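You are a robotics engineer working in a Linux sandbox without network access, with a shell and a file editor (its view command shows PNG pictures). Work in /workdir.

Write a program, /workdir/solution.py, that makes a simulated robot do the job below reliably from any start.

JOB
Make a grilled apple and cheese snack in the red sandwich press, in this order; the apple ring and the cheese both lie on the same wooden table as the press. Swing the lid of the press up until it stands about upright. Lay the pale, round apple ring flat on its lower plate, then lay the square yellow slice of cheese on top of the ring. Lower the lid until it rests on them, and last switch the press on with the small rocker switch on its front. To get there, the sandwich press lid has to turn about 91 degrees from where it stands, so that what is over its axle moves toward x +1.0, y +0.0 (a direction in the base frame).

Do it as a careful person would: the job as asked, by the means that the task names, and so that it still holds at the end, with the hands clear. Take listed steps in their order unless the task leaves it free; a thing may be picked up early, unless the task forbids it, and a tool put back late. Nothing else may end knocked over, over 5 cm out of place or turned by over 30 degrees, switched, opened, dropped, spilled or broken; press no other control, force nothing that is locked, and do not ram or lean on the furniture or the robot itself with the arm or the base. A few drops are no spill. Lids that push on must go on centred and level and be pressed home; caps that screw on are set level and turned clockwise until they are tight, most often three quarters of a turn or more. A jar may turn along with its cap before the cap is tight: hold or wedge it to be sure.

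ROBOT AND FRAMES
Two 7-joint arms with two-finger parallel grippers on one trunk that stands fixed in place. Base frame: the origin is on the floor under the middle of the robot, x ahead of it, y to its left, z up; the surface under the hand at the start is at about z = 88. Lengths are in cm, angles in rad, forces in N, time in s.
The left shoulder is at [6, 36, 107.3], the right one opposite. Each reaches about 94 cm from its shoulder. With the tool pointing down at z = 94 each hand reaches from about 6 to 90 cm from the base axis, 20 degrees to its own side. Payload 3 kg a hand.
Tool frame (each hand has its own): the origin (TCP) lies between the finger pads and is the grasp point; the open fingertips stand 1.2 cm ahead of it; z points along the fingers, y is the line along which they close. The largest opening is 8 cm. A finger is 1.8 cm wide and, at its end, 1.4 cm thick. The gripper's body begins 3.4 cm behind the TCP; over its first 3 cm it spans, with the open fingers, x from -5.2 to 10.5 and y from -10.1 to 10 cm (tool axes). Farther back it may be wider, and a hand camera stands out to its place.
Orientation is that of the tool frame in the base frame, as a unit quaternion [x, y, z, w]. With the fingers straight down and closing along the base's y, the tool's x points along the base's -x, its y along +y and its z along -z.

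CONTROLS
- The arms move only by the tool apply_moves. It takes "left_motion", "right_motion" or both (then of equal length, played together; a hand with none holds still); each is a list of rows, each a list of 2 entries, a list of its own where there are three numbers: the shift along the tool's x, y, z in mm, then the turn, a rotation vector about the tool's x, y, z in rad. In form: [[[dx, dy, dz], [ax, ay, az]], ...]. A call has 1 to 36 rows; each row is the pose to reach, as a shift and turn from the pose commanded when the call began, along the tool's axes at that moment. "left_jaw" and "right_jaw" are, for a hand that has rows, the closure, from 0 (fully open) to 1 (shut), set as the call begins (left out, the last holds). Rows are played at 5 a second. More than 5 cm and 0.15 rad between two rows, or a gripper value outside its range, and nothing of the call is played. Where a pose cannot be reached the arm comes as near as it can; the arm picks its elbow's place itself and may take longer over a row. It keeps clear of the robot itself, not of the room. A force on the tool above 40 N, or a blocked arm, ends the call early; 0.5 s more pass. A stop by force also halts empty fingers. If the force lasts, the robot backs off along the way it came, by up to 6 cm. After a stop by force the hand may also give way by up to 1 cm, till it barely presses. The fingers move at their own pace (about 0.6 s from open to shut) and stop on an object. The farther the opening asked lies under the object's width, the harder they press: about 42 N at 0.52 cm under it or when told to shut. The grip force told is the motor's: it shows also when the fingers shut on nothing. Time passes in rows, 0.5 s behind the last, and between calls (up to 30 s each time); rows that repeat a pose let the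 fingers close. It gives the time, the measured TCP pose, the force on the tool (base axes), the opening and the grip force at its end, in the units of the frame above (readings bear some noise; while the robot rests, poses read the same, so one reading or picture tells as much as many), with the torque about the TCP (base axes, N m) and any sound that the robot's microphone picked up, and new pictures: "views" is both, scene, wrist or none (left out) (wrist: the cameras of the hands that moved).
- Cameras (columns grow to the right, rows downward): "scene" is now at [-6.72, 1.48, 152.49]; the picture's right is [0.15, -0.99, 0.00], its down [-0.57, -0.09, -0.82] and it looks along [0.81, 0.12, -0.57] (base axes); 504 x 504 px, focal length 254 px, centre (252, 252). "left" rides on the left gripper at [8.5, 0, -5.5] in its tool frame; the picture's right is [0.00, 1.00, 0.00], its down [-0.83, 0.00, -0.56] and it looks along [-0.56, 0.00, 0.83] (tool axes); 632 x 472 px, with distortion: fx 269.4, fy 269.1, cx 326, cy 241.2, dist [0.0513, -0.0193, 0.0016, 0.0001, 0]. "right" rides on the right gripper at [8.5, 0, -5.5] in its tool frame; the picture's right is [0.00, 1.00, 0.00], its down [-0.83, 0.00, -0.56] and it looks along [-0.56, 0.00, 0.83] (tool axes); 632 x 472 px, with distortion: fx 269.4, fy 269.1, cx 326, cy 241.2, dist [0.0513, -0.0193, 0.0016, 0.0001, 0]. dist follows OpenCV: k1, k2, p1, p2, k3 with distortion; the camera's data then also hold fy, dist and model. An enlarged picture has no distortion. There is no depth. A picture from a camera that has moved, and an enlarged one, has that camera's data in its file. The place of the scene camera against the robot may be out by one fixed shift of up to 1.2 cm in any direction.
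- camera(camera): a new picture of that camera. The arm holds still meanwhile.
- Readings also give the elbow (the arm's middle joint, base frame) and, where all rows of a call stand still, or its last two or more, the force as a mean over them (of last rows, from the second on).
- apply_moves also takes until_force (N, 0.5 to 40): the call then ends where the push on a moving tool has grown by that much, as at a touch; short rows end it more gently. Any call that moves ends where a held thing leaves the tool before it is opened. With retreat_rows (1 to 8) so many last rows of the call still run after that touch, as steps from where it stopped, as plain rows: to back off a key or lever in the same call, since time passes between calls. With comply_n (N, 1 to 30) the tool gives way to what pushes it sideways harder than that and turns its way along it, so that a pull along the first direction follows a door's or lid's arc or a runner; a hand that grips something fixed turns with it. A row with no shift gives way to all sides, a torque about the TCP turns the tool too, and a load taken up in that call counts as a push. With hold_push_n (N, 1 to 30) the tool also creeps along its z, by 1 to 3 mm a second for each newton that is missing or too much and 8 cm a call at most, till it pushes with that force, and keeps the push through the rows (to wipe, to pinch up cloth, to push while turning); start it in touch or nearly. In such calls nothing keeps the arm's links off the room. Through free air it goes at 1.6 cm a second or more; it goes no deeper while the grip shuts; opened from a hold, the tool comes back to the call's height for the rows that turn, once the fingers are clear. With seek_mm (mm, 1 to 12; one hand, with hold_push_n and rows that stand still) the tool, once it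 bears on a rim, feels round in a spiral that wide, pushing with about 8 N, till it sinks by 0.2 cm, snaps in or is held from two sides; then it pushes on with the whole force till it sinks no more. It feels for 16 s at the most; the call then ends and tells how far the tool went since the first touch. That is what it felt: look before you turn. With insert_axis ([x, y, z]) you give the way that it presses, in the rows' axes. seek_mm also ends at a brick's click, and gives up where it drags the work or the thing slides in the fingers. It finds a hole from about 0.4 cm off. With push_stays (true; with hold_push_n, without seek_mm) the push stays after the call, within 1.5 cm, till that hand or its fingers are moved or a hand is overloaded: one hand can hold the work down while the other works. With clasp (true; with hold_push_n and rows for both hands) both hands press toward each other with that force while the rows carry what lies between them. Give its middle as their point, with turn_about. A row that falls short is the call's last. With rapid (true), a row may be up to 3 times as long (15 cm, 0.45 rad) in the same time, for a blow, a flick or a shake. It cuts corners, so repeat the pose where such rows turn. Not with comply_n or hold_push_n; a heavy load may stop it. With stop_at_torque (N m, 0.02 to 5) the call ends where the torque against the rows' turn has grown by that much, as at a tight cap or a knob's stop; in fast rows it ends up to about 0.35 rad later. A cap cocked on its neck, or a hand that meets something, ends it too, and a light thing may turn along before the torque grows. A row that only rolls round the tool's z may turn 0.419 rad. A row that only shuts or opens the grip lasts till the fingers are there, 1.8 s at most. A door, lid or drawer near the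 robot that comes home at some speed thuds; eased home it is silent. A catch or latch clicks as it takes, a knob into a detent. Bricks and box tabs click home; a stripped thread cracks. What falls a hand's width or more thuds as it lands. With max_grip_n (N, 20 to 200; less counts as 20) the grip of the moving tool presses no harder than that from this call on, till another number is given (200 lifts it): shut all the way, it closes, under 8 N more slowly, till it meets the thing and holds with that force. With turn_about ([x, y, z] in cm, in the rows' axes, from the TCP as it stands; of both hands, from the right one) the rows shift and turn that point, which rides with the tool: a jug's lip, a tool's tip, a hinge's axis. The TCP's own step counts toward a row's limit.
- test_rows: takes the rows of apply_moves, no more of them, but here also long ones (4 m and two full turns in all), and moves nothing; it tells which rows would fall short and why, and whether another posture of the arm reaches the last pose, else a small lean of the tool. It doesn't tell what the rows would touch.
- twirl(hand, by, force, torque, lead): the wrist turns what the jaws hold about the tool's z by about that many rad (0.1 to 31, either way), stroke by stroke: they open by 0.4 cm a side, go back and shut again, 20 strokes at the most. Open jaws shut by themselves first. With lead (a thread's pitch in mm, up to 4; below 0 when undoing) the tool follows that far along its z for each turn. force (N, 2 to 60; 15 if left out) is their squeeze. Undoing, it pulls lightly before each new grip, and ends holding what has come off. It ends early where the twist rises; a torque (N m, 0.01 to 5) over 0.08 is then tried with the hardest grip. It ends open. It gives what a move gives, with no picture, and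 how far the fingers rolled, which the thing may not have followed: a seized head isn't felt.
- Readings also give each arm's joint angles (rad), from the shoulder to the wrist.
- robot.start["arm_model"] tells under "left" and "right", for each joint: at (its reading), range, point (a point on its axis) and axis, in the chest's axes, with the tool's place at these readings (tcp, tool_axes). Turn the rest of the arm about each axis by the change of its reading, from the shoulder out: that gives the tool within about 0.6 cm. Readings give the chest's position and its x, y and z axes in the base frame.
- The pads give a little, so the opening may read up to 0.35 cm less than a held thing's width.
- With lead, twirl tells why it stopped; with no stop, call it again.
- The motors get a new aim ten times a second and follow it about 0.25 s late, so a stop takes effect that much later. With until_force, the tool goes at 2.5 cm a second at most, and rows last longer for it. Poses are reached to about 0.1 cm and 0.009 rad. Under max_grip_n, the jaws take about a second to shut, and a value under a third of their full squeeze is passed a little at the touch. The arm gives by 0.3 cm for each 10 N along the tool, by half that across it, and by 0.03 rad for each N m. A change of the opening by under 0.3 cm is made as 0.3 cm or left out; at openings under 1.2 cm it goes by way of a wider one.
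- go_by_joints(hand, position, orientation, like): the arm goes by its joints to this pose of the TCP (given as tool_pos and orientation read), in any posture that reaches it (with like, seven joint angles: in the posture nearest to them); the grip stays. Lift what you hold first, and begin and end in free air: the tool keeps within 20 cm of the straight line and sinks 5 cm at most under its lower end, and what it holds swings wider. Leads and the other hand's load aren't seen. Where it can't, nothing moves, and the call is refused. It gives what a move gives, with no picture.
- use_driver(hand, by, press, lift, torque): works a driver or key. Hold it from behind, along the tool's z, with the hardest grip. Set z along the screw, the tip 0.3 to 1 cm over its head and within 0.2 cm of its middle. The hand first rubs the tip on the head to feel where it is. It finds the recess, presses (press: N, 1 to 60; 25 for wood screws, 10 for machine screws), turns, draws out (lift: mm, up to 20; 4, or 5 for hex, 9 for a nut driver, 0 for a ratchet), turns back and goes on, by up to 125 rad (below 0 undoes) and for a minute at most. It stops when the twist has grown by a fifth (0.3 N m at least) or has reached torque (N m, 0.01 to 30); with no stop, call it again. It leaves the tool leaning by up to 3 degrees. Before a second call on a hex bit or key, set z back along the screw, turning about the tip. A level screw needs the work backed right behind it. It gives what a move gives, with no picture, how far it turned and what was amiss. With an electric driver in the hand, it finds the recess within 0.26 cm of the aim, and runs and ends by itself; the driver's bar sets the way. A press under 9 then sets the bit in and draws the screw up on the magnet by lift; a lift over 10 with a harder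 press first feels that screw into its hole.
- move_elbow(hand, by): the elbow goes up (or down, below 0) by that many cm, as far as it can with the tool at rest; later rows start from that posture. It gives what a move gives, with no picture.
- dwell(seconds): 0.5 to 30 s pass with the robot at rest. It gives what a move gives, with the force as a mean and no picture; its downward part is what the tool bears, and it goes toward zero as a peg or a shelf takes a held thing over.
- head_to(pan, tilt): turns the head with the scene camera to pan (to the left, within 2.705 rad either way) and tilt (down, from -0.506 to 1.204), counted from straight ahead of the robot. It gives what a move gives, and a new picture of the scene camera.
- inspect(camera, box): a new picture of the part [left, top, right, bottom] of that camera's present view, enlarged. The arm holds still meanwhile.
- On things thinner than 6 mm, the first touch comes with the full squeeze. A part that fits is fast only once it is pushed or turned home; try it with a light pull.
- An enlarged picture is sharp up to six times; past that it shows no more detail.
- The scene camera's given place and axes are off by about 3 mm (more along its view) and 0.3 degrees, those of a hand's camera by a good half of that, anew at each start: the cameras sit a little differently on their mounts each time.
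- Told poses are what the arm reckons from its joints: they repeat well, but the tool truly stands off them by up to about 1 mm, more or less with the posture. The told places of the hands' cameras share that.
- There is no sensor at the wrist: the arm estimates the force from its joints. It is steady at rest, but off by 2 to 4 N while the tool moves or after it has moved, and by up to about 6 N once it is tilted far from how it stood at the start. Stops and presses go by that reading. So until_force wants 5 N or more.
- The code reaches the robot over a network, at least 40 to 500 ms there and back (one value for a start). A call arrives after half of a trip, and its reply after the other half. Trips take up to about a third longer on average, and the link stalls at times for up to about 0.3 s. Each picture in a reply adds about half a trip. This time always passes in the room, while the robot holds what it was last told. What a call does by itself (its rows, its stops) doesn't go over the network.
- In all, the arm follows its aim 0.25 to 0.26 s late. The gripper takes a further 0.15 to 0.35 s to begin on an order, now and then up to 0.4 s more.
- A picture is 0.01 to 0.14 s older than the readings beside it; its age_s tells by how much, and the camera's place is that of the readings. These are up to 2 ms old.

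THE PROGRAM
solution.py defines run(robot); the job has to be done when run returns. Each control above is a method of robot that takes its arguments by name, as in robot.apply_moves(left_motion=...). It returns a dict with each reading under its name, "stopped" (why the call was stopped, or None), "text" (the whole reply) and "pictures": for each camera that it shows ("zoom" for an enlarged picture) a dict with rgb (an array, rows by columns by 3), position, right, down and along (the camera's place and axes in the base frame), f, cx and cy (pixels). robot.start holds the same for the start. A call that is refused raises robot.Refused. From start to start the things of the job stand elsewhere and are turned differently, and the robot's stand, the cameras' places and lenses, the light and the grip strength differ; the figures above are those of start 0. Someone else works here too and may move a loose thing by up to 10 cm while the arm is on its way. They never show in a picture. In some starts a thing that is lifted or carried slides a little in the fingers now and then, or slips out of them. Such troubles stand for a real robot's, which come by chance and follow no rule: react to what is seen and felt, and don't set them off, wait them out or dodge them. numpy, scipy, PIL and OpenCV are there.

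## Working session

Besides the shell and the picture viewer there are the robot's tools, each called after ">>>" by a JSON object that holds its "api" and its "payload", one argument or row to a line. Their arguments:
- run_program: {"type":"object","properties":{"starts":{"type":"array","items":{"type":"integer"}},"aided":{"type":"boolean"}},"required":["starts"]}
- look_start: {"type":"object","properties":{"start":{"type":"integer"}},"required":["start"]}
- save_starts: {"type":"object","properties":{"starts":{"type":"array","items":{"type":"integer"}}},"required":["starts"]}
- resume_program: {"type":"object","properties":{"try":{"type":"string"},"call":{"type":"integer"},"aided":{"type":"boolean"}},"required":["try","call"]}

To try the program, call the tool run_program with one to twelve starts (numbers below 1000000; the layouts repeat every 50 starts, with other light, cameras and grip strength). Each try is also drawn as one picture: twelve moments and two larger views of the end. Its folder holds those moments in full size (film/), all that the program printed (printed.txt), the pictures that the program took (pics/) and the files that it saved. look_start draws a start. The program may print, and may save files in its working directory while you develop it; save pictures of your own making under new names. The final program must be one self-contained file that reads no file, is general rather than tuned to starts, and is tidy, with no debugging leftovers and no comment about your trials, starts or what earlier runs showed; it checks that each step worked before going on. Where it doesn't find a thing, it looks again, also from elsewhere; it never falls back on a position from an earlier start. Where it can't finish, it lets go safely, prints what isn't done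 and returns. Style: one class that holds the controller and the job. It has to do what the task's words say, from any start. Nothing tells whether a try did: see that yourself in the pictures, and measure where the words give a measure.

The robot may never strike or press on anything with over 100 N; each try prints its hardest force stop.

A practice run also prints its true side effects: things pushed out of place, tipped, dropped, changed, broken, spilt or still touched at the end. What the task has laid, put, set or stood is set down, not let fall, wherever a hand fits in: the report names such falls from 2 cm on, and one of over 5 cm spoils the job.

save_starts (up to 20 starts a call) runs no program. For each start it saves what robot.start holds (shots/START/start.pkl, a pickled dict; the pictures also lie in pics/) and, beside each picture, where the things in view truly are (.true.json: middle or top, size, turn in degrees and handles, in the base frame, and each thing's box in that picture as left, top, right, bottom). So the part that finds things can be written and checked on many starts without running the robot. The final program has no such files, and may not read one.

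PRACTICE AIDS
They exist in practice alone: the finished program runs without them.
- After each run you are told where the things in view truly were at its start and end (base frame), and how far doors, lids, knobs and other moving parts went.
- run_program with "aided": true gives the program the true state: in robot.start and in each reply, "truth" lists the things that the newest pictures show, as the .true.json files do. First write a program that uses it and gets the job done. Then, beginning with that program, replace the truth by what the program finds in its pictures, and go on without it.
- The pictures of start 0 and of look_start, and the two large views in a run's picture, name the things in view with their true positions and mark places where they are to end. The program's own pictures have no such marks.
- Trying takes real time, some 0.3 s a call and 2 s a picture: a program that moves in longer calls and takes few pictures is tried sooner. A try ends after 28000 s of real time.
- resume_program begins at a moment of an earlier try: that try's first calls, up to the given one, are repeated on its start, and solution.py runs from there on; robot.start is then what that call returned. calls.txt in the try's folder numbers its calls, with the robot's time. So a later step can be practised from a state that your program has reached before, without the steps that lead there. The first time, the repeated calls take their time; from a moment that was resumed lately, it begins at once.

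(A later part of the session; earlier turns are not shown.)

```bash
cd /workdir; sed -n '/^#29 /,/^#58 /p' runs/033_start151/log.txt | cut -c1-170; echo; sed -n '/^#29 /,/^#50 /p' runs/033_start165/log.txt | cut -c1-170
```

```text
#29 t=58 r n=18 [25.24, -8.06, 110.1] F[0.9, -0.6, 0.8] w=8.0 g=0.0 q=[0.6, -0.7, 0.3, 2.6, 0.2, 1.2, 1.1] e=[-8, -42, 136]  
#30 t=63 r n=12 [25.26, -8.01, 100.37] F[-0.6, -0.6, 0.4] w=8.0 g=0.0 q=[0.6, -0.6, 0.4, 2.8, 0.3, 0.9, 1.1] e=[-6, -40, 138]  
   > trace apple ring right [25.15, -7.43, 88.0] moved [-0.05, 0.65] yaw 90 err [-0.05, 0.17, -0.0] tyaw 100.0 (0.0s)
   > choose_grasp [30.0, 0.0] room 1.50 n=352 (0.0s)
#32 t=66 r n=7 [25.15, -7.44, 100.3] F[0.0, -0.6, -0.2] w=8.0 g=0.1 q=[0.7, -0.6, 0.3, 2.8, 0.2, 0.9, 0.3] e=[-3, -41, 138]  
#33 t=70 r n=10 [25.13, -7.4, 92.42] F[0.4, -0.6, 0.7] w=8.0 g=0.0 q=[0.7, -0.4, 0.3, 2.9, 0.2, 0.6, 0.3] e=[1, -37, 140]  
   > trace apple ring right NONE at [25.15, -7.43, 88.0] err [-4.85, 5.37, -0.0] tyaw 100.0 (0.0s)
#35 t=75 r n=17 [34.36, -36.2, 129.74] F[-1.5, -0.7, -0.4] w=8.0 g=0.0 q=[0.9, -1.1, -0.5, 2.2, -0.2, 1.7, -0.8] e=[-7, -58, 128]  
#36 t=76 reset r [0.8, -1.1, -0.5, 2.2, -0.2, 1.7, -0.8]  
   > fit_press True ['l', 'r'] [74.57, -0.22, -0.39, 98.97] err [0.17, -0.22, -0.39, -1.03] q 0.0 (0.6s)
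   > spot apple ring left r42 [29.99, -13.31, 88.0] err [-0.01, -0.51, 0.0] dyaw -10 (0.2s)
   > spot apple ring right r42 [30.14, -12.56, 88.0] err [0.14, 0.24, 0.0] dyaw -10 (0.1s)
   > spot apple ring scene r42 [30.22, -12.79, 88.0] err [0.22, 0.01, 0.0] dyaw -10 (0.1s)
   > choose_grasp [-110.0, 0.0] room 0.65 n=312 (0.0s)
#40 t=84 r n=27 [29.85, -13.36, 109.91] F[1.0, -0.1, -0.2] w=8.0 g=0.0 q=[-0.2, -1.0, 0.8, 2.6, 0.6, 1.5, 2.1] e=[-16, -26, 128]  
#41 t=89 r n=12 [30.03, -13.33, 100.39] F[-0.2, 0.2, 0.4] w=8.0 g=0.0 q=[-0.3, -1.1, 1.0, 2.8, 0.9, 1.4, 1.9] e=[-17, -21, 124]  
   > trace apple ring right [30.14, -12.61, 88.0] moved [0.15, 0.7] yaw 90 err [0.14, 0.19, 0.0] tyaw 100.0 (0.0s)
   > choose_grasp [-110.0, 0.0] room 1.50 n=343 (0.0s)
#43 t=91 r n=1 [30.1, -12.59, 100.34] F[0.7, -1.9, 0.1] w=8.0 g=0.0 q=[-0.3, -1.1, 1.0, 2.7, 0.9, 1.4, 1.9] e=[-17, -20, 124]  
#44 t=95 r n=10 [30.19, -12.61, 92.39] F[0.4, -1.9, 0.3] w=8.0 g=0.0 q=[-0.4, -1.1, 1.3, 2.8, 1.1, 1.2, 1.9] e=[-16, -19, 125]  
   > trace apple ring right [30.19, -12.61, 88.0] moved [0.05, 0.0] yaw 90 err [0.19, 0.19, 0.0] tyaw 100.0 (0.0s)
#46 t=98 r n=10 [30.2, -12.64, 89.3] F[0.7, -1.5, 0.9] w=8.0 g=0.0 q=[-0.4, -1.0, 1.4, 2.8, 1.2, 1.1, 1.9] e=[-14, -18, 125]  
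#47 t=102 r n=7 [30.21, -12.64, 89.3] F[0.7, -1.5, 1.0] w=5.78 g=18.5 q=[-0.4, -1.0, 1.4, 2.8, 1.2, 1.1, 1.9] e=[-14, -18, 125]  
#48 t=108 r n=27 [61.05, -0.11, 97.15] F[0.1, -1.3, 0.3] w=5.78 g=18.1 q=[-1.8, -0.6, 2.2, 1.7, 0.6, 1.1, -0.5] e=[17, -15, 130]  
#49 t=110 r n=7 [61.04, -0.11, 97.16] F[0.0, -1.3, 0.1] w=5.78 g=18.3 q=[-1.8, -0.6, 2.2, 1.7, 0.6, 1.1, -0.5] e=[17, -15, 130]  
#50 t=112 r n=8 [61.11, -0.09, 95.21] F[0.2, -1.2, 0.6] w=5.78 g=18.3 q=[-1.8, -0.7, 2.2, 1.7, 0.6, 1.1, -0.6] e=[18, -14, 129]  
#51 t=115 r n=7 [61.11, -0.09, 95.21] F[0.1, -1.2, 0.9] w=7.97 g=0.1 q=[-1.8, -0.7, 2.2, 1.7, 0.6, 1.1, -0.6] e=[18, -14, 129]  
#52 t=117 r n=7 [61.1, -0.14, 104.19] F[0.0, -0.7, 0.1] w=7.97 g=0.0 q=[-1.7, -0.6, 2.1, 1.6, 0.5, 1.2, -0.5] e=[17, -17, 131]  
   > trace apple ring right [61.32, 0.22, 93.8] moved [0.25, 0.35] yaw 45 err [0.02, 0.12, 0.0] tyaw -106.0 (0.1s)
#54 t=122 r n=17 [34.05, -36.03, 130.04] F[0.4, -1.2, -0.7] w=7.97 g=0.1 q=[-1.8, 1.4, 2.6, 2.2, -0.5, 1.9, -0.4] e=[4, -66, 120]  
#55 t=130 reset r [0.8, -1.1, -0.5, 2.2, -0.2, 1.7, -0.8]  
   > fit_press True ['l', 'r'] [74.58, -0.21, -0.38, 98.88] err [0.18, -0.21, -0.38, -1.12] q 0.0 (0.6s)
   > spot apple ring left r12 [61.76, -0.87, 93.8] err [0.46, -0.97, 0.0] dyaw -29 (0.0s)
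   > spot apple ring right r12 [61.8, 0.82, 93.8] err [0.5, 0.72, 0.0] dyaw -29 (0.0s)
   > spot apple ring scene r12 [62.28, 0.11, 93.8] err [0.98, 0.01, 0.0] dyaw 16 (0.0s)
   > spot cheese left r42 [38.47, -9.45, 88.0] err [0.07, -0.55, 0.05] dyaw -1 (0.1s)
   > spot cheese right r42 [38.12, -8.88, 88.0] err [-0.28, 0.02, 0.05] dyaw -1 (0.1s)
   > spot cheese scene r42 [38.79, -8.74, 88.0] err [0.39, 0.16, 0.05] dyaw 2 (0.1s)
   > choose_grasp [-98.13, 0.0] room 1.48 n=609 (0.0s)
#59 t=136 r n=13 [33.95, -45.47, 129.94] F[-0.4, -1.0, -0.1] w=7.97 g=0.1 q=[0.8, -1.2, -0.7, 2.2, -0.2, 1.8, -1.0] e=[-9, -58, 126]  
#60 t=137 reset r [0.4, -0.9, -0.6, 2.2, -0.0, 1.7, -1.3]  
#61 t=142 l n=20 [38.36, -9.49, 110.12] F[0.9, -0.9, 0.5] w=7.97 g=0.0 q=[0.7, 0.0, 0.2, 2.0, -0.0, 1.1, -0.8] e=[11, 29, 139]  
#62 t=147 l n=12 [38.46, -9.45, 100.28] F[0.7, -1.5, 0.4] w=7.97 g=0.0 q=[0.7, 0.1, 0.2, 2.1, -0.0, 0.9, -0.7] e=[13, 27, 138]  
   > trace cheese left [38.37, -9.0, 88.0] moved [-0.1, 0.45] yaw 83 err [-0.03, -0.1, 0.05] tyaw -7.0 (0.3s)
   > choose_grasp [-7.13, 0.0] room 1.50 n=612 (0.0s)
#64 t=151 l n=13 [38.29, -9.02, 100.42] F[0.5, -0.6, 0.8] w=7.97 g=0.0 q=[0.8, 0.1, 0.2, 2.1, -0.0, 0.9, 0.8] e=[13, 27, 138]  
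#65 t=156 l n=11 [38.37, -8.95, 92.29] F[1.0, -0.6, 1.5] w=7.97 g=0.1 q=[0.8, 0.2, 0.1, 2.2, -0.0, 0.7, 0.8] e=[15, 24, 136]  
   > trace cheese left [38.62, -8.9, 88.0] moved [0.25, 0.1] yaw 83 err [0.22, -0.0, 0.05] tyaw -7.0 (0.3s)
#67 t=159 l n=10 [38.66, -8.92, 89.37] F[0.6, -0.7, 0.4] w=7.97 g=0.0 q=[0.8, 0.3, 0.1, 2.2, -0.0, 0.7, 0.8] e=[17, 23, 135]  
#68 t=162 l n=7 [38.66, -8.91, 89.37] F[0.5, 0.0, 0.4] w=6.47 g=18.4 q=[0.8, 0.3, 0.1, 2.2, -0.0, 0.7, 0.8] e=[17, 23, 135]  
#69 t=164 l n=20 [40.56, -8.12, 97.76] F[0.2, -0.1, 0.1] w=4.6 g=0.1 q=[0.8, 0.2, 0.1, 2.1, -0.0, 0.9, 0.7] e=[14, 26, 137] STOP stopped in row 7 (left hand): the held th
#70 t=167 l n=7 [40.55, -8.11, 97.76] F[0.2, -0.3, -0.2] w=0.0 g=16.6 q=[0.8, 0.2, 0.1, 2.1, -0.0, 0.9, 0.7] e=[14, 26, 137]  
#71 t=170 l n=7 [40.55, -8.11, 97.76] F[0.2, -0.3, -0.3] w=8.0 g=0.1 q=[0.8, 0.2, 0.1, 2.1, -0.0, 0.9, 0.7] e=[14, 26, 137]  
#72 t=172 l n=7 [40.52, -8.1, 106.81] F[0.1, 0.1, -0.1] w=8.0 g=0.0 q=[0.8, 0.0, 0.1, 2.0, -0.0, 1.1, 0.7] e=[12, 28, 138]  
   > trace cheese left NONE at [61.32, 0.22, 94.4] err [22.92, 9.22, 6.45] tyaw -8.0 (0.3s)
#74 t=176 l n=16 [33.88, 35.96, 129.96] F[-0.4, -0.6, 0.6] w=8.0 g=0.0 q=[0.8, -1.1, -0.5, 2.3, -0.2, 1.6, -0.9] e=[-8, 58, 127]  
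#75 t=178 reset l [0.7, -1.1, -0.5, 2.3, -0.1, 1.6, -1.0]  
#76 t=181 r n=12 [34.0, -35.95, 130.03] F[-0.3, -2.7, -0.7] w=7.97 g=0.1 q=[0.4, -0.9, -0.3, 2.2, 0.0, 1.7, -1.1] e=[-12, -46, 133]  
#77 t=183 reset r [0.8, -1.1, -0.5, 2.2, -0.2, 1.7, -0.9]  
   > fit_press True ['l', 'r'] [74.58, -0.17, -0.27, 99.11] err [0.18, -0.17, -0.27, -0.89] q 0.0 (0.7s)
   > spot apple ring left r12 [61.69, -0.82, 93.8] err [0.39, -0.92, -0.0] dyaw -37 (0.0s)
   > spot apple ring right r12 [61.76, 0.79, 93.8] err [0.46, 0.69, -0.0] dyaw 16 (0.0s)
   > spot apple ring scene r12 [62.37, 0.22, 93.8] err [1.07, 0.12, -0.0] dyaw 34 (0.0s)
   > spot cheese left r42 [38.39, -9.57, 88.0] err [-0.01, -0.57, 0.05] dyaw 1 (0.2s)
   > spot cheese right r42 [38.53, -8.56, 88.0] err [0.13, 0.44, 0.05] dyaw 1 (0.1s)
   > spot cheese scene r42 [38.76, -8.88, 88.0] err [0.36, 0.12, 0.05] dyaw 2 (0.1s)
   > choose_grasp [-97.13, 0.0] room 1.50 n=609 (0.0s)
#81 t=189 r n=13 [34.02, -45.53, 129.94] F[-1.2, -0.1, -1.1] w=7.97 g=0.0 q=[0.8, -1.2, -0.7, 2.2, -0.2, 1.8, -1.0] e=[-9, -58, 126]  
#82 t=190 reset r [0.4, -0.9, -0.6, 2.2, -0.0, 1.7, -1.3]  
#83 t=195 l n=20 [38.41, -9.64, 110.09] F[0.7, -0.9, 0.8] w=8.0 g=0.0 q=[0.7, 0.0, 0.2, 2.0, -0.0, 1.2, -0.7] e=[11, 29, 139]  
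#84 t=200 l n=12 [38.41, -9.59, 100.36] F[1.1, -1.1, 1.3] w=8.0 g=0.0 q=[0.7, 0.1, 0.2, 2.1, -0.0, 0.9, -0.7] e=[13, 27, 138]  
   > trace cheese left [38.34, -9.12, 88.0] moved [-0.05, 0.45] yaw 81 err [-0.06, -0.12, 0.05] tyaw -8.0 (0.3s)
   > choose_grasp [-9.13, 0.0] room 1.50 n=610 (0.0s)
#86 t=204 l n=12 [38.34, -9.1, 100.34] F[-0.3, -0.7, 0.2] w=8.0 g=0.0 q=[0.8, 0.1, 0.2, 2.1, -0.0, 0.9, 0.8] e=[13, 27, 138]  
#87 t=209 l n=10 [38.31, -9.07, 92.33] F[-0.1, 0.2, 1.3] w=8.0 g=0.0 q=[0.8, 0.2, 0.2, 2.2, -0.1, 0.7, 0.8] e=[16, 24, 136]  
   > trace cheese left [38.59, -9.02, 88.0] moved [0.25, 0.1] yaw 82 err [0.19, -0.02, 0.05] tyaw -8.0 (0.3s)
#89 t=212 l n=10 [38.67, -9.06, 89.4] F[-0.4, -0.7, 0.8] w=8.0 g=0.1 q=[0.9, 0.3, 0.1, 2.2, -0.0, 0.7, 0.8] e=[16, 23, 135]  
#90 t=215 l n=7 [38.66, -9.07, 89.42] F[0.4, -0.4, 0.2] w=6.47 g=18.1 q=[0.9, 0.3, 0.1, 2.2, -0.0, 0.7, 0.8] e=[16, 23, 135]  
#91 t=217 l n=20 [38.6, -8.92, 96.74] F[-0.1, -1.5, 0.0] w=5.53 g=0.0 q=[0.8, 0.2, 0.1, 2.2, -0.0, 0.8, 0.8] e=[14, 26, 137] STOP stopped in row 5 (left hand): the held t
#92 t=219 l n=7 [38.63, -8.92, 96.73] F[0.0, -0.8, 0.1] w=0.1 g=0.0 q=[0.8, 0.2, 0.1, 2.2, -0.0, 0.8, 0.8] e=[14, 26, 137]  
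#93 t=222 l n=7 [38.63, -8.92, 96.73] F[-0.1, -0.7, 0.0] w=8.0 g=0.1 q=[0.8, 0.2, 0.1, 2.2, -0.0, 0.8, 0.8] e=[14, 26, 137]  
#94 t=224 l n=7 [38.61, -8.94, 105.73] F[0.3, 0.1, 0.4] w=8.0 g=0.1 q=[0.8, 0.0, 0.1, 2.1, -0.0, 1.0, 0.8] e=[12, 28, 139]  
   > trace cheese left NONE at [61.32, 0.22, 94.4] err [23.02, 9.22, 6.45] tyaw -8.0 (0.3s)
#96 t=229 l n=17 [34.01, 36.02, 129.92] F[0.5, -0.6, 0.7] w=8.0 g=0.1 q=[0.9, -1.2, -0.5, 2.3, -0.2, 1.7, -0.8] e=[-7, 59, 126]  
#97 t=230 reset l [0.7, -1.1, -0.5, 2.3, -0.1, 1.6, -1.0]  
#98 t=234 r n=12 [33.98, -35.92, 130.04] F[-0.9, -1.8, 0.1] w=7.97 g=0.1 q=[0.4, -0.9, -0.3, 2.2, 0.0, 1.7, -1.1] e=[-12, -46, 133]  
#99 t=235 reset r [0.8, -1.1, -0.5, 2.2, -0.2, 1.7, -0.9]  
   > fit_press True ['l', 'r'] [74.6, -0.22, -0.36, 99.01] err [0.2, -0.22, -0.36, -0.99] q 0.0 (0.6s)
   > spot apple ring left r12 [61.73, -0.85, 93.8] err [0.43, -0.95, 0.0] dyaw -29 (0.0s)
   > spot apple ring right r12 [61.77, 0.76, 93.8] err [0.47, 0.66, 0.0] dyaw 16 (0.0s)
   > spot apple ring scene r12 [62.3, 0.16, 93.8] err [1.0, 0.06, 0.0] dyaw 16 (0.0s)
#103 t=241 l n=13 [34.12, 45.91, 129.96] F[0.2, -1.4, 1.7] w=8.0 g=0.0 q=[0.7, -1.1, -0.7, 2.2, -0.1, 1.7, -1.2] e=[-10, 56, 127]  
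#104 t=242 reset l [0.4, -0.9, -0.6, 2.2, 0.0, 1.7, -1.4]  
#105 t=246 r n=16 [42.5, 10.09, 112.02] F[0.2, 0.6, 1.0] w=7.97 g=0.1 q=[0.7, 0.1, 0.2, 1.8, -0.0, 1.2, 0.9] e=[13, -28, 138]  
#106 t=247 r n=3 [42.61, 9.95, 112.06] F[0.0, 0.3, 0.8] w=7.97 g=0.1 q=[0.7, 0.1, 0.2, 1.8, -0.0, 1.2, 0.9] e=[13, -28, 138]  
#107 t=249 r n=3 [42.62, 9.95, 111.95] F[-0.3, -0.3, 0.8] w=7.97 g=0.2 q=[0.7, 0.1, 0.2, 1.8, -0.0, 1.2, 0.9] e=[13, -28, 138]  
#109 t=251 r n=7 [42.6, -9.98, 111.9] F[-0.3, 0.1, 0.1] w=7.97 g=0.1 q=[0.6, -0.3, 0.0, 2.3, 0.0, 1.2, 0.6] e=[4, -37, 140]  
#111 t=256 r n=15 [33.98, -35.96, 129.96] F[0.3, -0.1, -0.3] w=7.97 g=0.1 q=[0.8, -1.1, -0.5, 2.2, -0.2, 1.7, -0.8] e=[-8, -56, 128]  
#112 t=257 reset r [0.8, -1.1, -0.5, 2.2, -0.2, 1.7, -0.8]  
#113 t=260 l n=13 [33.96, 36.05, 130.05] F[-0.3, 0.7, 0.3] w=8.0 g=0.1 q=[0.4, -0.9, -0.4, 2.3, 0.1, 1.6, -1.2] e=[-12, 47, 132]  
#114 t=261 reset l [0.7, -1.1, -0.5, 2.3, -0.1, 1.6, -1.0]  
   > fit_piece cheese share 0.0 [38.34, -8.76, 88.34] normal [0.01, -0.02, 1.0] true [38.3, -9.0, 88.4] (3.3s)
   > choose_grasp [-9.25, 0.0] room 1.50 n=601 (0.0s)
#115 t=268 r n=13 [34.06, -44.74, 129.89] F[-0.8, -0.1, -0.4] w=7.97 g=0.0 q=[0.8, -1.2, -0.6, 2.2, -0.2, 1.8, -1.0] e=[-9, -58, 126]  
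#116 t=270 reset r [0.4, -0.9, -0.5, 2.2, -0.0, 1.7, -1.3]  
#117 t=274 l n=16 [38.28, -8.76, 109.97] F[1.0, -1.6, 1.7] w=8.0 g=0.1 q=[0.5, -0.0, 0.4, 2.0, 0.0, 1.1, 0.8] e=[11, 29, 139]  
#118 t=279 l n=12 [38.36, -8.78, 100.38] F[0.1, -0.9, 1.1] w=8.0 g=0.0 q=[0.5, 0.1, 0.4, 2.1, -0.0, 0.9, 0.8] e=[13, 28, 138]  
   > trace cheese left [38.58, -8.95, 87.89] moved [0.25, -0.2] yaw -99 err [0.29, 0.04, -0.06] tyaw -8.0 (0.3s)
   > choose_grasp [-9.25, 0.0] room 1.50 n=605 (0.0s)
#120 t=281 l n=1 [38.56, -8.98, 100.32] F[-0.3, -1.0, -0.5] w=8.0 g=0.0 q=[0.5, 0.1, 0.4, 2.1, -0.1, 0.9, 0.8] e=[14, 28, 138]  
#121 t=285 l n=10 [38.51, -8.92, 92.36] F[-0.4, -0.3, 1.0] w=8.0 g=0.0 q=[0.5, 0.2, 0.4, 2.2, -0.1, 0.7, 0.9] e=[17, 26, 136]  
   > trace cheese left [38.63, -9.0, 87.89] moved [0.05, -0.05] yaw -99 err [0.34, -0.01, -0.06] tyaw -8.0 (0.3s)
#123 t=289 l n=10 [38.69, -8.98, 89.32] F[-0.1, -1.3, 1.0] w=8.0 g=0.1 q=[0.6, 0.3, 0.4, 2.2, -0.2, 0.7, 0.9] e=[19, 25, 135]  
#124 t=292 l n=7 [38.69, -8.98, 89.32] F[-0.3, -1.0, 1.4] w=6.47 g=18.1 q=[0.6, 0.3, 0.4, 2.2, -0.2, 0.7, 0.9] e=[19, 25, 135]  
#125 t=295 l n=20 [50.63, -4.08, 97.86] F[0.2, -1.7, 0.0] w=5.03 g=0.0 q=[0.4, 0.3, 0.4, 2.0, -0.1, 0.9, 0.3] e=[20, 27, 136] STOP stopped in row 12 (left hand): the held
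#126 t=297 l n=7 [50.64, -4.09, 97.87] F[0.2, -1.8, -0.1] w=0.0 g=19.5 q=[0.4, 0.3, 0.4, 2.0, -0.1, 0.9, 0.3] e=[20, 27, 136]  
#127 t=300 l n=7 [50.65, -4.09, 97.87] F[0.2, -1.8, -0.1] w=7.97 g=0.1 q=[0.4, 0.3, 0.4, 2.0, -0.1, 0.9, 0.3] e=[20, 27, 136]  
#128 t=302 l n=7 [50.61, -4.1, 106.9] F[0.7, -0.3, -0.1] w=7.97 g=0.1 q=[0.4, 0.2, 0.4, 1.9, -0.1, 1.1, 0.3] e=[17, 28, 137]  
   > trace cheese left NONE at [61.32, 0.22, 94.4] err [15.32, 4.22, 6.45] tyaw 0.0 (0.2s)
#130 t=307 l n=16 [33.89, 36.02, 129.94] F[-0.1, -1.1, 0.4] w=7.97 g=0.1 q=[0.4, -1.0, -0.4, 2.3, 0.1, 1.6, -1.2] e=[-13, 47, 132]  
#131 t=308 reset l [0.7, -1.1, -0.5, 2.3, -0.1, 1.6, -1.0]  
#132 t=311 r n=12 [34.01, -35.94, 130.02] F[-0.9, -0.5, -0.2] w=7.97 g=0.1 q=[0.4, -0.9, -0.3, 2.2, 0.0, 1.7, -1.1] e=[-12, -46, 133]  
#133 t=313 reset r [0.8, -1.1, -0.5, 2.2, -0.2, 1.7, -0.9]  
   > fit_press True ['l', 'r'] [74.52, -0.2, -0.26, 99.07] err [0.12, -0.2, -0.26, -0.93] q 0.0 (0.6s)
   > spot apple ring left r12 [61.67, -0.88, 93.8] err [0.37, -0.98, 0.0] dyaw -44 (0.0s)
   > spot apple ring right r12 [61.69, 0.83, 93.8] err [0.39, 0.73, 0.0] dyaw 16 (0.0s)
   > spot apple ring scene r12 [62.41, 0.1, 93.8] err [1.11, -0.0, 0.0] dyaw 34 (0.0s)
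   > spot cheese left r42 [46.0, -4.44, 88.0] err [0.0, -0.44, 0.05] dyaw 0 (0.2s)
   > spot cheese right r42 [46.08, -3.54, 88.0] err [0.08, 0.46, 0.05] dyaw 0 (0.1s)
   > spot cheese scene r42 [46.38, -3.77, 88.0] err [0.38, 0.23, 0.05] dyaw 0 (0.1s)
   > choose_grasp [-0.0, 1.0] room 0.60 n=1437 (0.1s)
#137 t=319 l n=15 [44.89, -4.57, 110.15] F[0.5, -1.1, 0.5] w=7.97 g=0.1 q=[0.5, 0.0, 0.3, 2.0, -0.0, 1.2, 0.8] e=[12, 30, 139]  
#138 t=324 l n=12 [44.95, -4.48, 100.36] F[0.2, -0.9, 0.9] w=7.97 g=0.1 q=[0.5, 0.1, 0.3, 2.1, -0.0, 0.9, 0.8] e=[15, 28, 138]  
   > trace cheese left [46.2, -3.94, 88.0] moved [0.2, 0.5] yaw 89 err [0.2, 0.06, 0.05] tyaw 0.0 (0.3s)
   > choose_grasp [-1.0, 1.0] room 0.81 n=1513 (0.1s)
#140 t=326 l n=1 [45.21, -3.89, 100.38] F[-0.4, -1.2, -0.7] w=7.97 g=0.1 q=[0.5, 0.1, 0.3, 2.1, -0.0, 0.9, 0.8] e=[15, 28, 138]  
#141 t=331 l n=11 [45.28, -3.96, 92.31] F[-0.3, 0.2, -0.5] w=7.97 g=0.0 q=[0.5, 0.2, 0.3, 2.2, -0.1, 0.7, 0.8] e=[18, 26, 136]  
   > trace cheese left [46.2, -3.94, 88.0] moved [0.0, 0.0] yaw 89 err [0.2, 0.06, 0.05] tyaw 0.0 (0.2s)
#143 t=334 l n=10 [45.17, -3.97, 89.38] F[-0.2, -0.3, 1.6] w=7.97 g=0.0 q=[0.5, 0.3, 0.3, 2.2, -0.1, 0.7, 0.9] e=[20, 26, 135]  
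#144 t=337 l n=7 [45.17, -3.97, 89.39] F[-0.3, -0.5, 1.6] w=6.47 g=17.9 q=[0.5, 0.3, 0.3, 2.2, -0.1, 0.7, 0.9] e=[20, 26, 135]  
#145 t=341 l n=16 [60.61, 0.97, 97.74] F[0.0, -1.2, 0.7] w=6.45 g=17.5 q=[0.3, 0.4, 0.3, 1.8, -0.1, 1.0, -0.1] e=[24, 28, 133]  
#146 t=344 l n=7 [60.6, 0.96, 97.73] F[0.0, -1.3, 0.7] w=6.45 g=17.4 q=[0.3, 0.4, 0.3, 1.8, -0.1, 1.0, -0.1] e=[24, 28, 133]  
#147 t=346 l n=7 [60.6, 0.84, 96.1] F[-0.3, -0.6, 4.7] w=6.47 g=16.8 q=[0.3, 0.4, 0.3, 1.8, -0.1, 0.9, -0.1] e=[24, 27, 133]  
#148 t=349 l n=7 [60.62, 0.84, 96.12] F[-0.3, -0.3, 1.1] w=7.97 g=0.0 q=[0.3, 0.4, 0.3, 1.8, -0.1, 0.9, -0.1] e=[24, 27, 133]  
#149 t=351 l n=7 [60.57, 0.83, 104.83] F[-0.3, -1.1, 0.5] w=7.97 g=0.0 q=[0.3, 0.3, 0.3, 1.7, -0.1, 1.1, -0.2] e=[22, 28, 134]  
   > trace cheese left [61.27, 0.17, 94.4] moved [-0.05, -0.05] yaw 45 err [0.07, -0.13, -0.05] tyaw -45.0 (0.3s)
#151 t=356 l n=17 [34.11, 36.25, 129.83] F[0.7, -1.0, 0.7] w=7.97 g=0.1 q=[0.4, -0.9, -0.4, 2.3, 0.1, 1.6, -1.2] e=[-12, 46, 132]  
#152 t=357 reset l [0.7, -1.1, -0.5, 2.3, -0.1, 1.6, -1.0]  
   > fit_press True ['l', 'r'] [74.59, -0.17, -0.18, 99.04] err [0.19, -0.17, -0.18, -0.96] q 0.0 (0.7s)
   > spot apple ring left r42 NONE true [61.3, 0.0, 94.1] (0.2s)
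   > spot apple ring right r42 NONE true [61.3, 0.0, 94.1] (0.1s)
   > spot apple ring scene r42 NONE true [61.3, 0.0, 94.1] (0.1s)
#156 t=364 l n=19 [71.35, 5.28, 130.11] F[0.0, -1.1, 0.5] w=4.17 g=0.1 q=[0.4, 0.1, 0.1, 1.7, -0.9, 0.5, -0.5] e=[16, 31, 138]  
#157 t=366 l n=3 [71.42, 5.27, 129.98] F[-0.8, 0.4, 1.2] w=4.17 g=0.1 q=[0.4, 0.1, 0.1, 1.7, -0.9, 0.5, -0.5] e=[17, 31, 138]  
   > fit_press True ['l'] [74.28, -0.17, -0.3, 100.35] err [-0.12, -0.17, -0.3, 0.35] q 0.0 (0.2s)
#159 t=367 l n=2 [77.69, 5.33, 126.33] F[-0.4, -1.0, 1.7] w=4.17 g=0.0 q=[0.4, 0.3, 0.1, 1.5, -0.9, 0.5, -0.5] e=[22, 29, 135]  
#160 t=370 l n=8 [81.09, 5.34, 124.4] F[-0.2, -1.5, 2.0] w=4.17 g=0.1 q=[0.3, 0.4, 0.1, 1.4, -0.9, 0.5, -0.5] e=[25, 29, 133]  
#161 t=373 l n=7 [81.12, 5.33, 124.39] F[0.0, -1.1, 2.6] w=2.17 g=18.6 q=[0.3, 0.4, 0.1, 1.4, -0.9, 0.5, -0.5] e=[25, 29, 133]  
#162 t=376 l n=7 [81.12, 5.34, 124.39] F[-0.3, -1.1, 2.0] w=2.67 g=0.1 q=[0.3, 0.4, 0.1, 1.4, -0.9, 0.5, -0.5] e=[25, 29, 133]  
#163 t=384 l n=36 [44.98, 5.56, 101.05] F[-1.9, -0.3, -2.2] w=2.75 g=2.4 q=[0.4, -0.2, 0.3, 2.6, -0.9, 0.4, -0.1] e=[6, 33, 140]  
#164 t=388 l n=18 [44.43, 5.6, 96.82] F[-0.5, -0.6, 2.8] w=3.65 g=0.0 q=[0.3, -0.1, 0.3, 2.6, -1.1, 0.4, 0.1] e=[9, 32, 140]  
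#165 t=391 l n=7 [44.42, 5.59, 96.81] F[-0.4, -0.7, 2.8] w=4.45 g=0.0 q=[0.3, -0.1, 0.3, 2.6, -1.1, 0.4, 0.1] e=[9, 32, 140]  
#166 t=393 l n=6 [38.15, 5.65, 105.77] F[0.3, 0.6, 0.1] w=4.45 g=0.1 q=[0.6, -0.5, 0.3, 2.7, -0.6, 0.6, -0.3] e=[-1, 38, 139]  
#167 t=397 l n=17 [33.95, 36.12, 129.9] F[0.2, 0.1, 0.9] w=8.0 g=0.2 q=[0.7, -1.1, -0.5, 2.3, -0.1, 1.6, -1.0] e=[-10, 54, 129]  
#168 t=398 reset l [0.7, -1.1, -0.5, 2.3, -0.1, 1.6, -1.0]  
   > fit_press True ['l', 'r'] [74.46, -0.2, -0.21, 3.3] err [0.06, -0.2, -0.21, -0.0] q 0.0 (0.6s)
#172 t=404 r n=14 [33.94, -50.22, 129.99] F[-0.1, 0.3, 0.0] w=7.97 g=0.1 q=[0.8, -1.2, -0.7, 2.1, -0.3, 1.8, -1.1] e=[-9, -59, 125]  
#173 t=405 reset r [0.4, -0.9, -0.7, 2.1, -0.0, 1.8, -1.5]  
#174 t=411 l n=26 [37.9, -14.26, 110.03] F[0.2, -0.5, 1.4] w=8.0 g=0.0 q=[0.6, -0.0, 0.5, 2.2, -1.3, 0.8, -0.9] e=[8, 29, 139]  
#175 t=418 l n=16 [38.01, -14.24, 96.89] F[0.2, 1.1, 1.9] w=8.0 g=0.1 q=[0.7, 0.2, 0.5, 2.2, -1.6, 0.9, -0.5] e=[15, 24, 136]  
   > fit_press True ['l'] [74.36, -0.35, -1.01, 2.98] err [-0.04, -0.35, -1.01, -0.32] q 0.0 (0.2s)
#177 t=423 l n=12 [46.18, -15.21, 91.5] F[-0.9, 0.1, 2.5] w=8.0 g=0.0 q=[0.7, 0.4, 0.4, 2.1, -1.8, 0.8, -0.5] e=[20, 21, 132]  
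#178 t=425 l n=5 [47.15, -15.26, 91.54] F[-0.4, -0.3, 1.6] w=8.0 g=0.1 q=[0.6, 0.5, 0.4, 2.0, -1.8, 0.8, -0.5] e=[21, 21, 132]  
#179 t=426 l n=2 [47.3, -15.3, 91.54] F[-1.5, -0.8, 1.7] w=8.0 g=0.1 q=[0.6, 0.5, 0.4, 2.0, -1.8, 0.8, -0.5] e=[21, 21, 132]  
#180 t=428 l n=2 [47.31, -15.31, 91.47] F[-4.3, -0.6, 2.6] w=8.0 g=0.0 q=[0.6, 0.5, 0.4, 2.0, -1.8, 0.8, -0.5] e=[21, 21, 132]  
#181 t=429 l n=2 [47.32, -15.27, 91.38] F[-6.0, -1.8, 3.4] w=8.0 g=0.1 q=[0.6, 0.5, 0.4, 2.0, -1.8, 0.8, -0.5] e=[21, 21, 132]  
#182 t=430 l n=2 [47.46, -15.3, 91.3] F[-6.0, -0.8, 2.2] w=8.0 g=0.0 q=[0.6, 0.5, 0.4, 2.0, -1.8, 0.8, -0.5] e=[21, 21, 132]  heard: click
#183 t=433 l n=9 [37.69, -13.85, 96.91] F[-0.1, -0.2, 1.8] w=8.0 g=0.1 q=[0.7, 0.2, 0.5, 2.3, -1.6, 0.9, -0.5] e=[14, 24, 137]  
#184 t=436 r n=13 [34.05, -44.09, 129.96] F[-1.1, 0.4, -1.0] w=7.97 g=0.0 q=[0.4, -0.9, -0.5, 2.2, 0.0, 1.7, -1.3] e=[-12, -48, 132]  
#185 t=437 reset r [0.5, -1.0, -0.6, 2.2, -0.1, 1.7, -1.2]  
#186 t=444 l n=28 [34.24, -8.06, 109.94] F[-0.1, -0.3, 1.2] w=8.0 g=0.0 q=[0.6, -0.1, 0.4, 2.1, 0.0, 1.1, 1.0] e=[8, 31, 140]  
#187 t=448 l n=10 [34.26, -8.08, 101.99] F[0.6, 0.1, 0.0] w=8.0 g=0.1 q=[0.6, -0.0, 0.4, 2.2, 0.0, 0.9, 1.0] e=[10, 29, 139]  
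   > fit_press True ['l'] [74.67, -0.16, -0.44, 3.56] err [0.27, -0.16, -0.44, 0.26] q 0.0 (0.2s)
   > lamp_lit True true 7.0 (0.2s)
#189 t=453 l n=18 [33.91, 36.04, 129.99] F[0.5, -0.8, 1.5] w=8.0 g=0.1 q=[0.8, -1.1, -0.5, 2.3, -0.1, 1.6, -0.9] e=[-9, 56, 128]  
#190 t=454 reset l [0.7, -1.1, -0.5, 2.3, -0.1, 1.6, -1.0]  
#191 t=457 r n=12 [33.97, -35.96, 129.95] F[0.9, -1.3, -0.4] w=7.97 g=0.0 q=[0.5, -1.0, -0.4, 2.3, -0.0, 1.7, -1.1] e=[-12, -48, 132]  
#192 t=459 reset r [0.8, -1.1, -0.5, 2.2, -0.2, 1.7, -0.9]  

#29 t=58 r n=19 [27.8, -18.99, 110.05] F[-0.9, 2.0, 1.8] w=7.99 g=0.0 q=[0.3, -1.0, 0.3, 2.8, 0.2, 1.3, 1.3] e=[-15, -41, 132]  
#30 t=63 r n=12 [27.7, -18.85, 100.28] F[2.3, 0.1, 2.4] w=7.99 g=0.0 q=[0.4, -0.9, 0.3, 3.0, 0.3, 1.0, 1.3] e=[-13, -40, 134]  
   > trace apple ring right [27.7, -18.09, 88.0] moved [-0.1, 0.85] yaw 90 err [-0.1, 0.11, 0.0] tyaw 132.0 (0.1s)
   > choose_grasp [-70.0, 0.0] room 1.12 n=426 (0.0s)
#32 t=65 r n=3 [27.77, -18.11, 100.37] F[-0.8, 2.1, 1.2] w=7.99 g=0.2 q=[0.3, -0.9, 0.4, 2.9, 0.4, 1.1, 1.6] e=[-14, -39, 133]  
#33 t=70 r n=11 [27.72, -18.03, 92.39] F[1.9, 0.6, 1.1] w=7.99 g=0.2 q=[0.1, -0.7, 0.8, 3.0, 0.7, 0.8, 1.4] e=[-11, -32, 135]  
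   > trace apple ring right NONE at [27.7, -18.09, 88.0] err [-6.8, 1.91, 0.0] tyaw 133.0 (0.0s)
#35 t=76 r n=25 [34.08, -36.05, 129.97] F[-0.8, 0.2, 0.7] w=7.99 g=0.0 q=[0.8, -1.0, -0.4, 2.2, -0.2, 1.7, -0.8] e=[-8, -54, 130]  
#36 t=77 reset r [0.8, -1.0, -0.5, 2.2, -0.2, 1.7, -0.8]  
   > fit_press True ['l', 'r'] [74.53, -5.24, -0.24, 99.9] err [0.23, -0.24, -0.24, -0.1] q 0.0 (0.6s)
   > spot apple ring left r42 [34.69, -20.74, 88.0] err [0.19, -0.74, -0.0] dyaw -43 (0.2s)
   > spot apple ring right r42 [34.31, -20.06, 88.0] err [-0.19, -0.06, -0.0] dyaw -43 (0.1s)
   > spot apple ring scene r42 [35.21, -19.91, 88.0] err [0.71, 0.09, -0.0] dyaw -43 (0.1s)
   > choose_grasp [-90.0, 0.0] room -0.20 n=391 (0.0s)
#40 t=85 r n=24 [34.64, -20.81, 109.94] F[1.9, 1.9, 1.9] w=7.99 g=0.0 q=[0.1, -0.8, 0.4, 2.7, 0.3, 1.3, 1.8] e=[-11, -34, 135]  
#41 t=90 r n=12 [34.71, -20.76, 100.37] F[-1.1, 3.3, 0.9] w=7.99 g=0.0 q=[0.1, -0.7, 0.4, 2.8, 0.3, 1.0, 1.8] e=[-8, -33, 137]  
   > trace apple ring right [34.54, -19.84, 88.0] moved [-0.15, 0.9] yaw 90 err [0.04, 0.16, -0.0] tyaw 133.0 (0.0s)
   > choose_grasp [-80.0, 0.0] room 0.50 n=398 (0.0s)
#43 t=92 r n=2 [34.51, -19.88, 100.35] F[0.6, -0.3, 1.0] w=7.99 g=0.1 q=[0.1, -0.7, 0.4, 2.8, 0.3, 1.0, 1.7] e=[-8, -34, 137]  
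#44 t=97 r n=11 [34.57, -19.82, 92.35] F[0.2, 1.7, 0.3] w=7.99 g=0.1 q=[0.1, -0.4, 0.5, 2.9, 0.3, 0.7, 1.7] e=[-1, -33, 139]  
   > trace apple ring right [34.49, -19.89, 88.0] moved [-0.05, -0.05] yaw 90 err [-0.01, 0.11, -0.0] tyaw 133.0 (0.0s)
#46 t=100 r n=10 [34.48, -19.86, 89.37] F[1.0, 0.5, 0.2] w=7.99 g=0.0 q=[0.1, -0.3, 0.5, 2.9, 0.3, 0.5, 1.7] e=[2, -32, 140]  
#47 t=104 r n=7 [34.47, -19.88, 89.38] F[-0.7, 0.2, 1.7] w=5.72 g=18.4 q=[0.1, -0.3, 0.5, 2.9, 0.3, 0.5, 1.7] e=[2, -32, 140]  
#48 t=109 r n=23 [61.02, -5.3, 97.38] F[-0.5, 0.4, 2.2] w=5.62 g=19.4 q=[0.2, 0.4, 0.4, 1.9, -0.2, 0.9, -0.2] e=[24, -30, 134]  
#49 t=111 r n=7 [61.01, -5.31, 97.37] F[-0.7, 0.3, 2.2] w=5.62 g=19.2 q=[0.2, 0.4, 0.4, 1.9, -0.2, 0.9, -0.2] e=[24, -30, 134]  
#50 t=114 r n=8 [61.03, -5.22, 95.24] F[0.2, 0.3, 3.6] w=5.62 g=20.1 q=[0.2, 0.4, 0.4, 1.9, -0.2, 0.9, -0.2] e=[25, -30, 133]  
```

```bash
cd /workdir; ls; cmp main.py solution.py && echo same; wc -l main.py
```

```text
base.py
dbg.py
ev.py
ex1.py
ex10.py
ex11.py
ex2.py
ex3.py
ex4.py
ex5.py
ex6.py
ex7.py
ex8.py
ex9.py
geo.py
kin.py
lst.py
main.py
main_v1.py
main_v2.py
main_v3.py
main_v4.py
main_v5.py
main_v6.py
mont.py
parts.pkl
patch1.py
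patch2.py
patch3.py
patch4.py
patch5.py
patch6.py
patch7.py
patch8.py
patch9.py
per.py
pics
rows.py
runs
sh.py
sh2.py
shots
sm.sh
solution.py
solution_keep.py
start0
sw.pkl
t1.py
t10.py
t11.py
t12.py
t13.py
t14.py
t15.py
t16.py
t17.py
t18.py
t19.py
t2.py
t20.py
t21.py
t22.py
t23.py
t24.py
t25.py
t26.py
t27.py
t28.py
t29.py
t3.py
t30.py
t31.py
t32.py
t33.py
t34.py
t4.py
t5.py
t6.py
t7.py
t8.py
t9.py
v
viz.py
same
740 main.py
```

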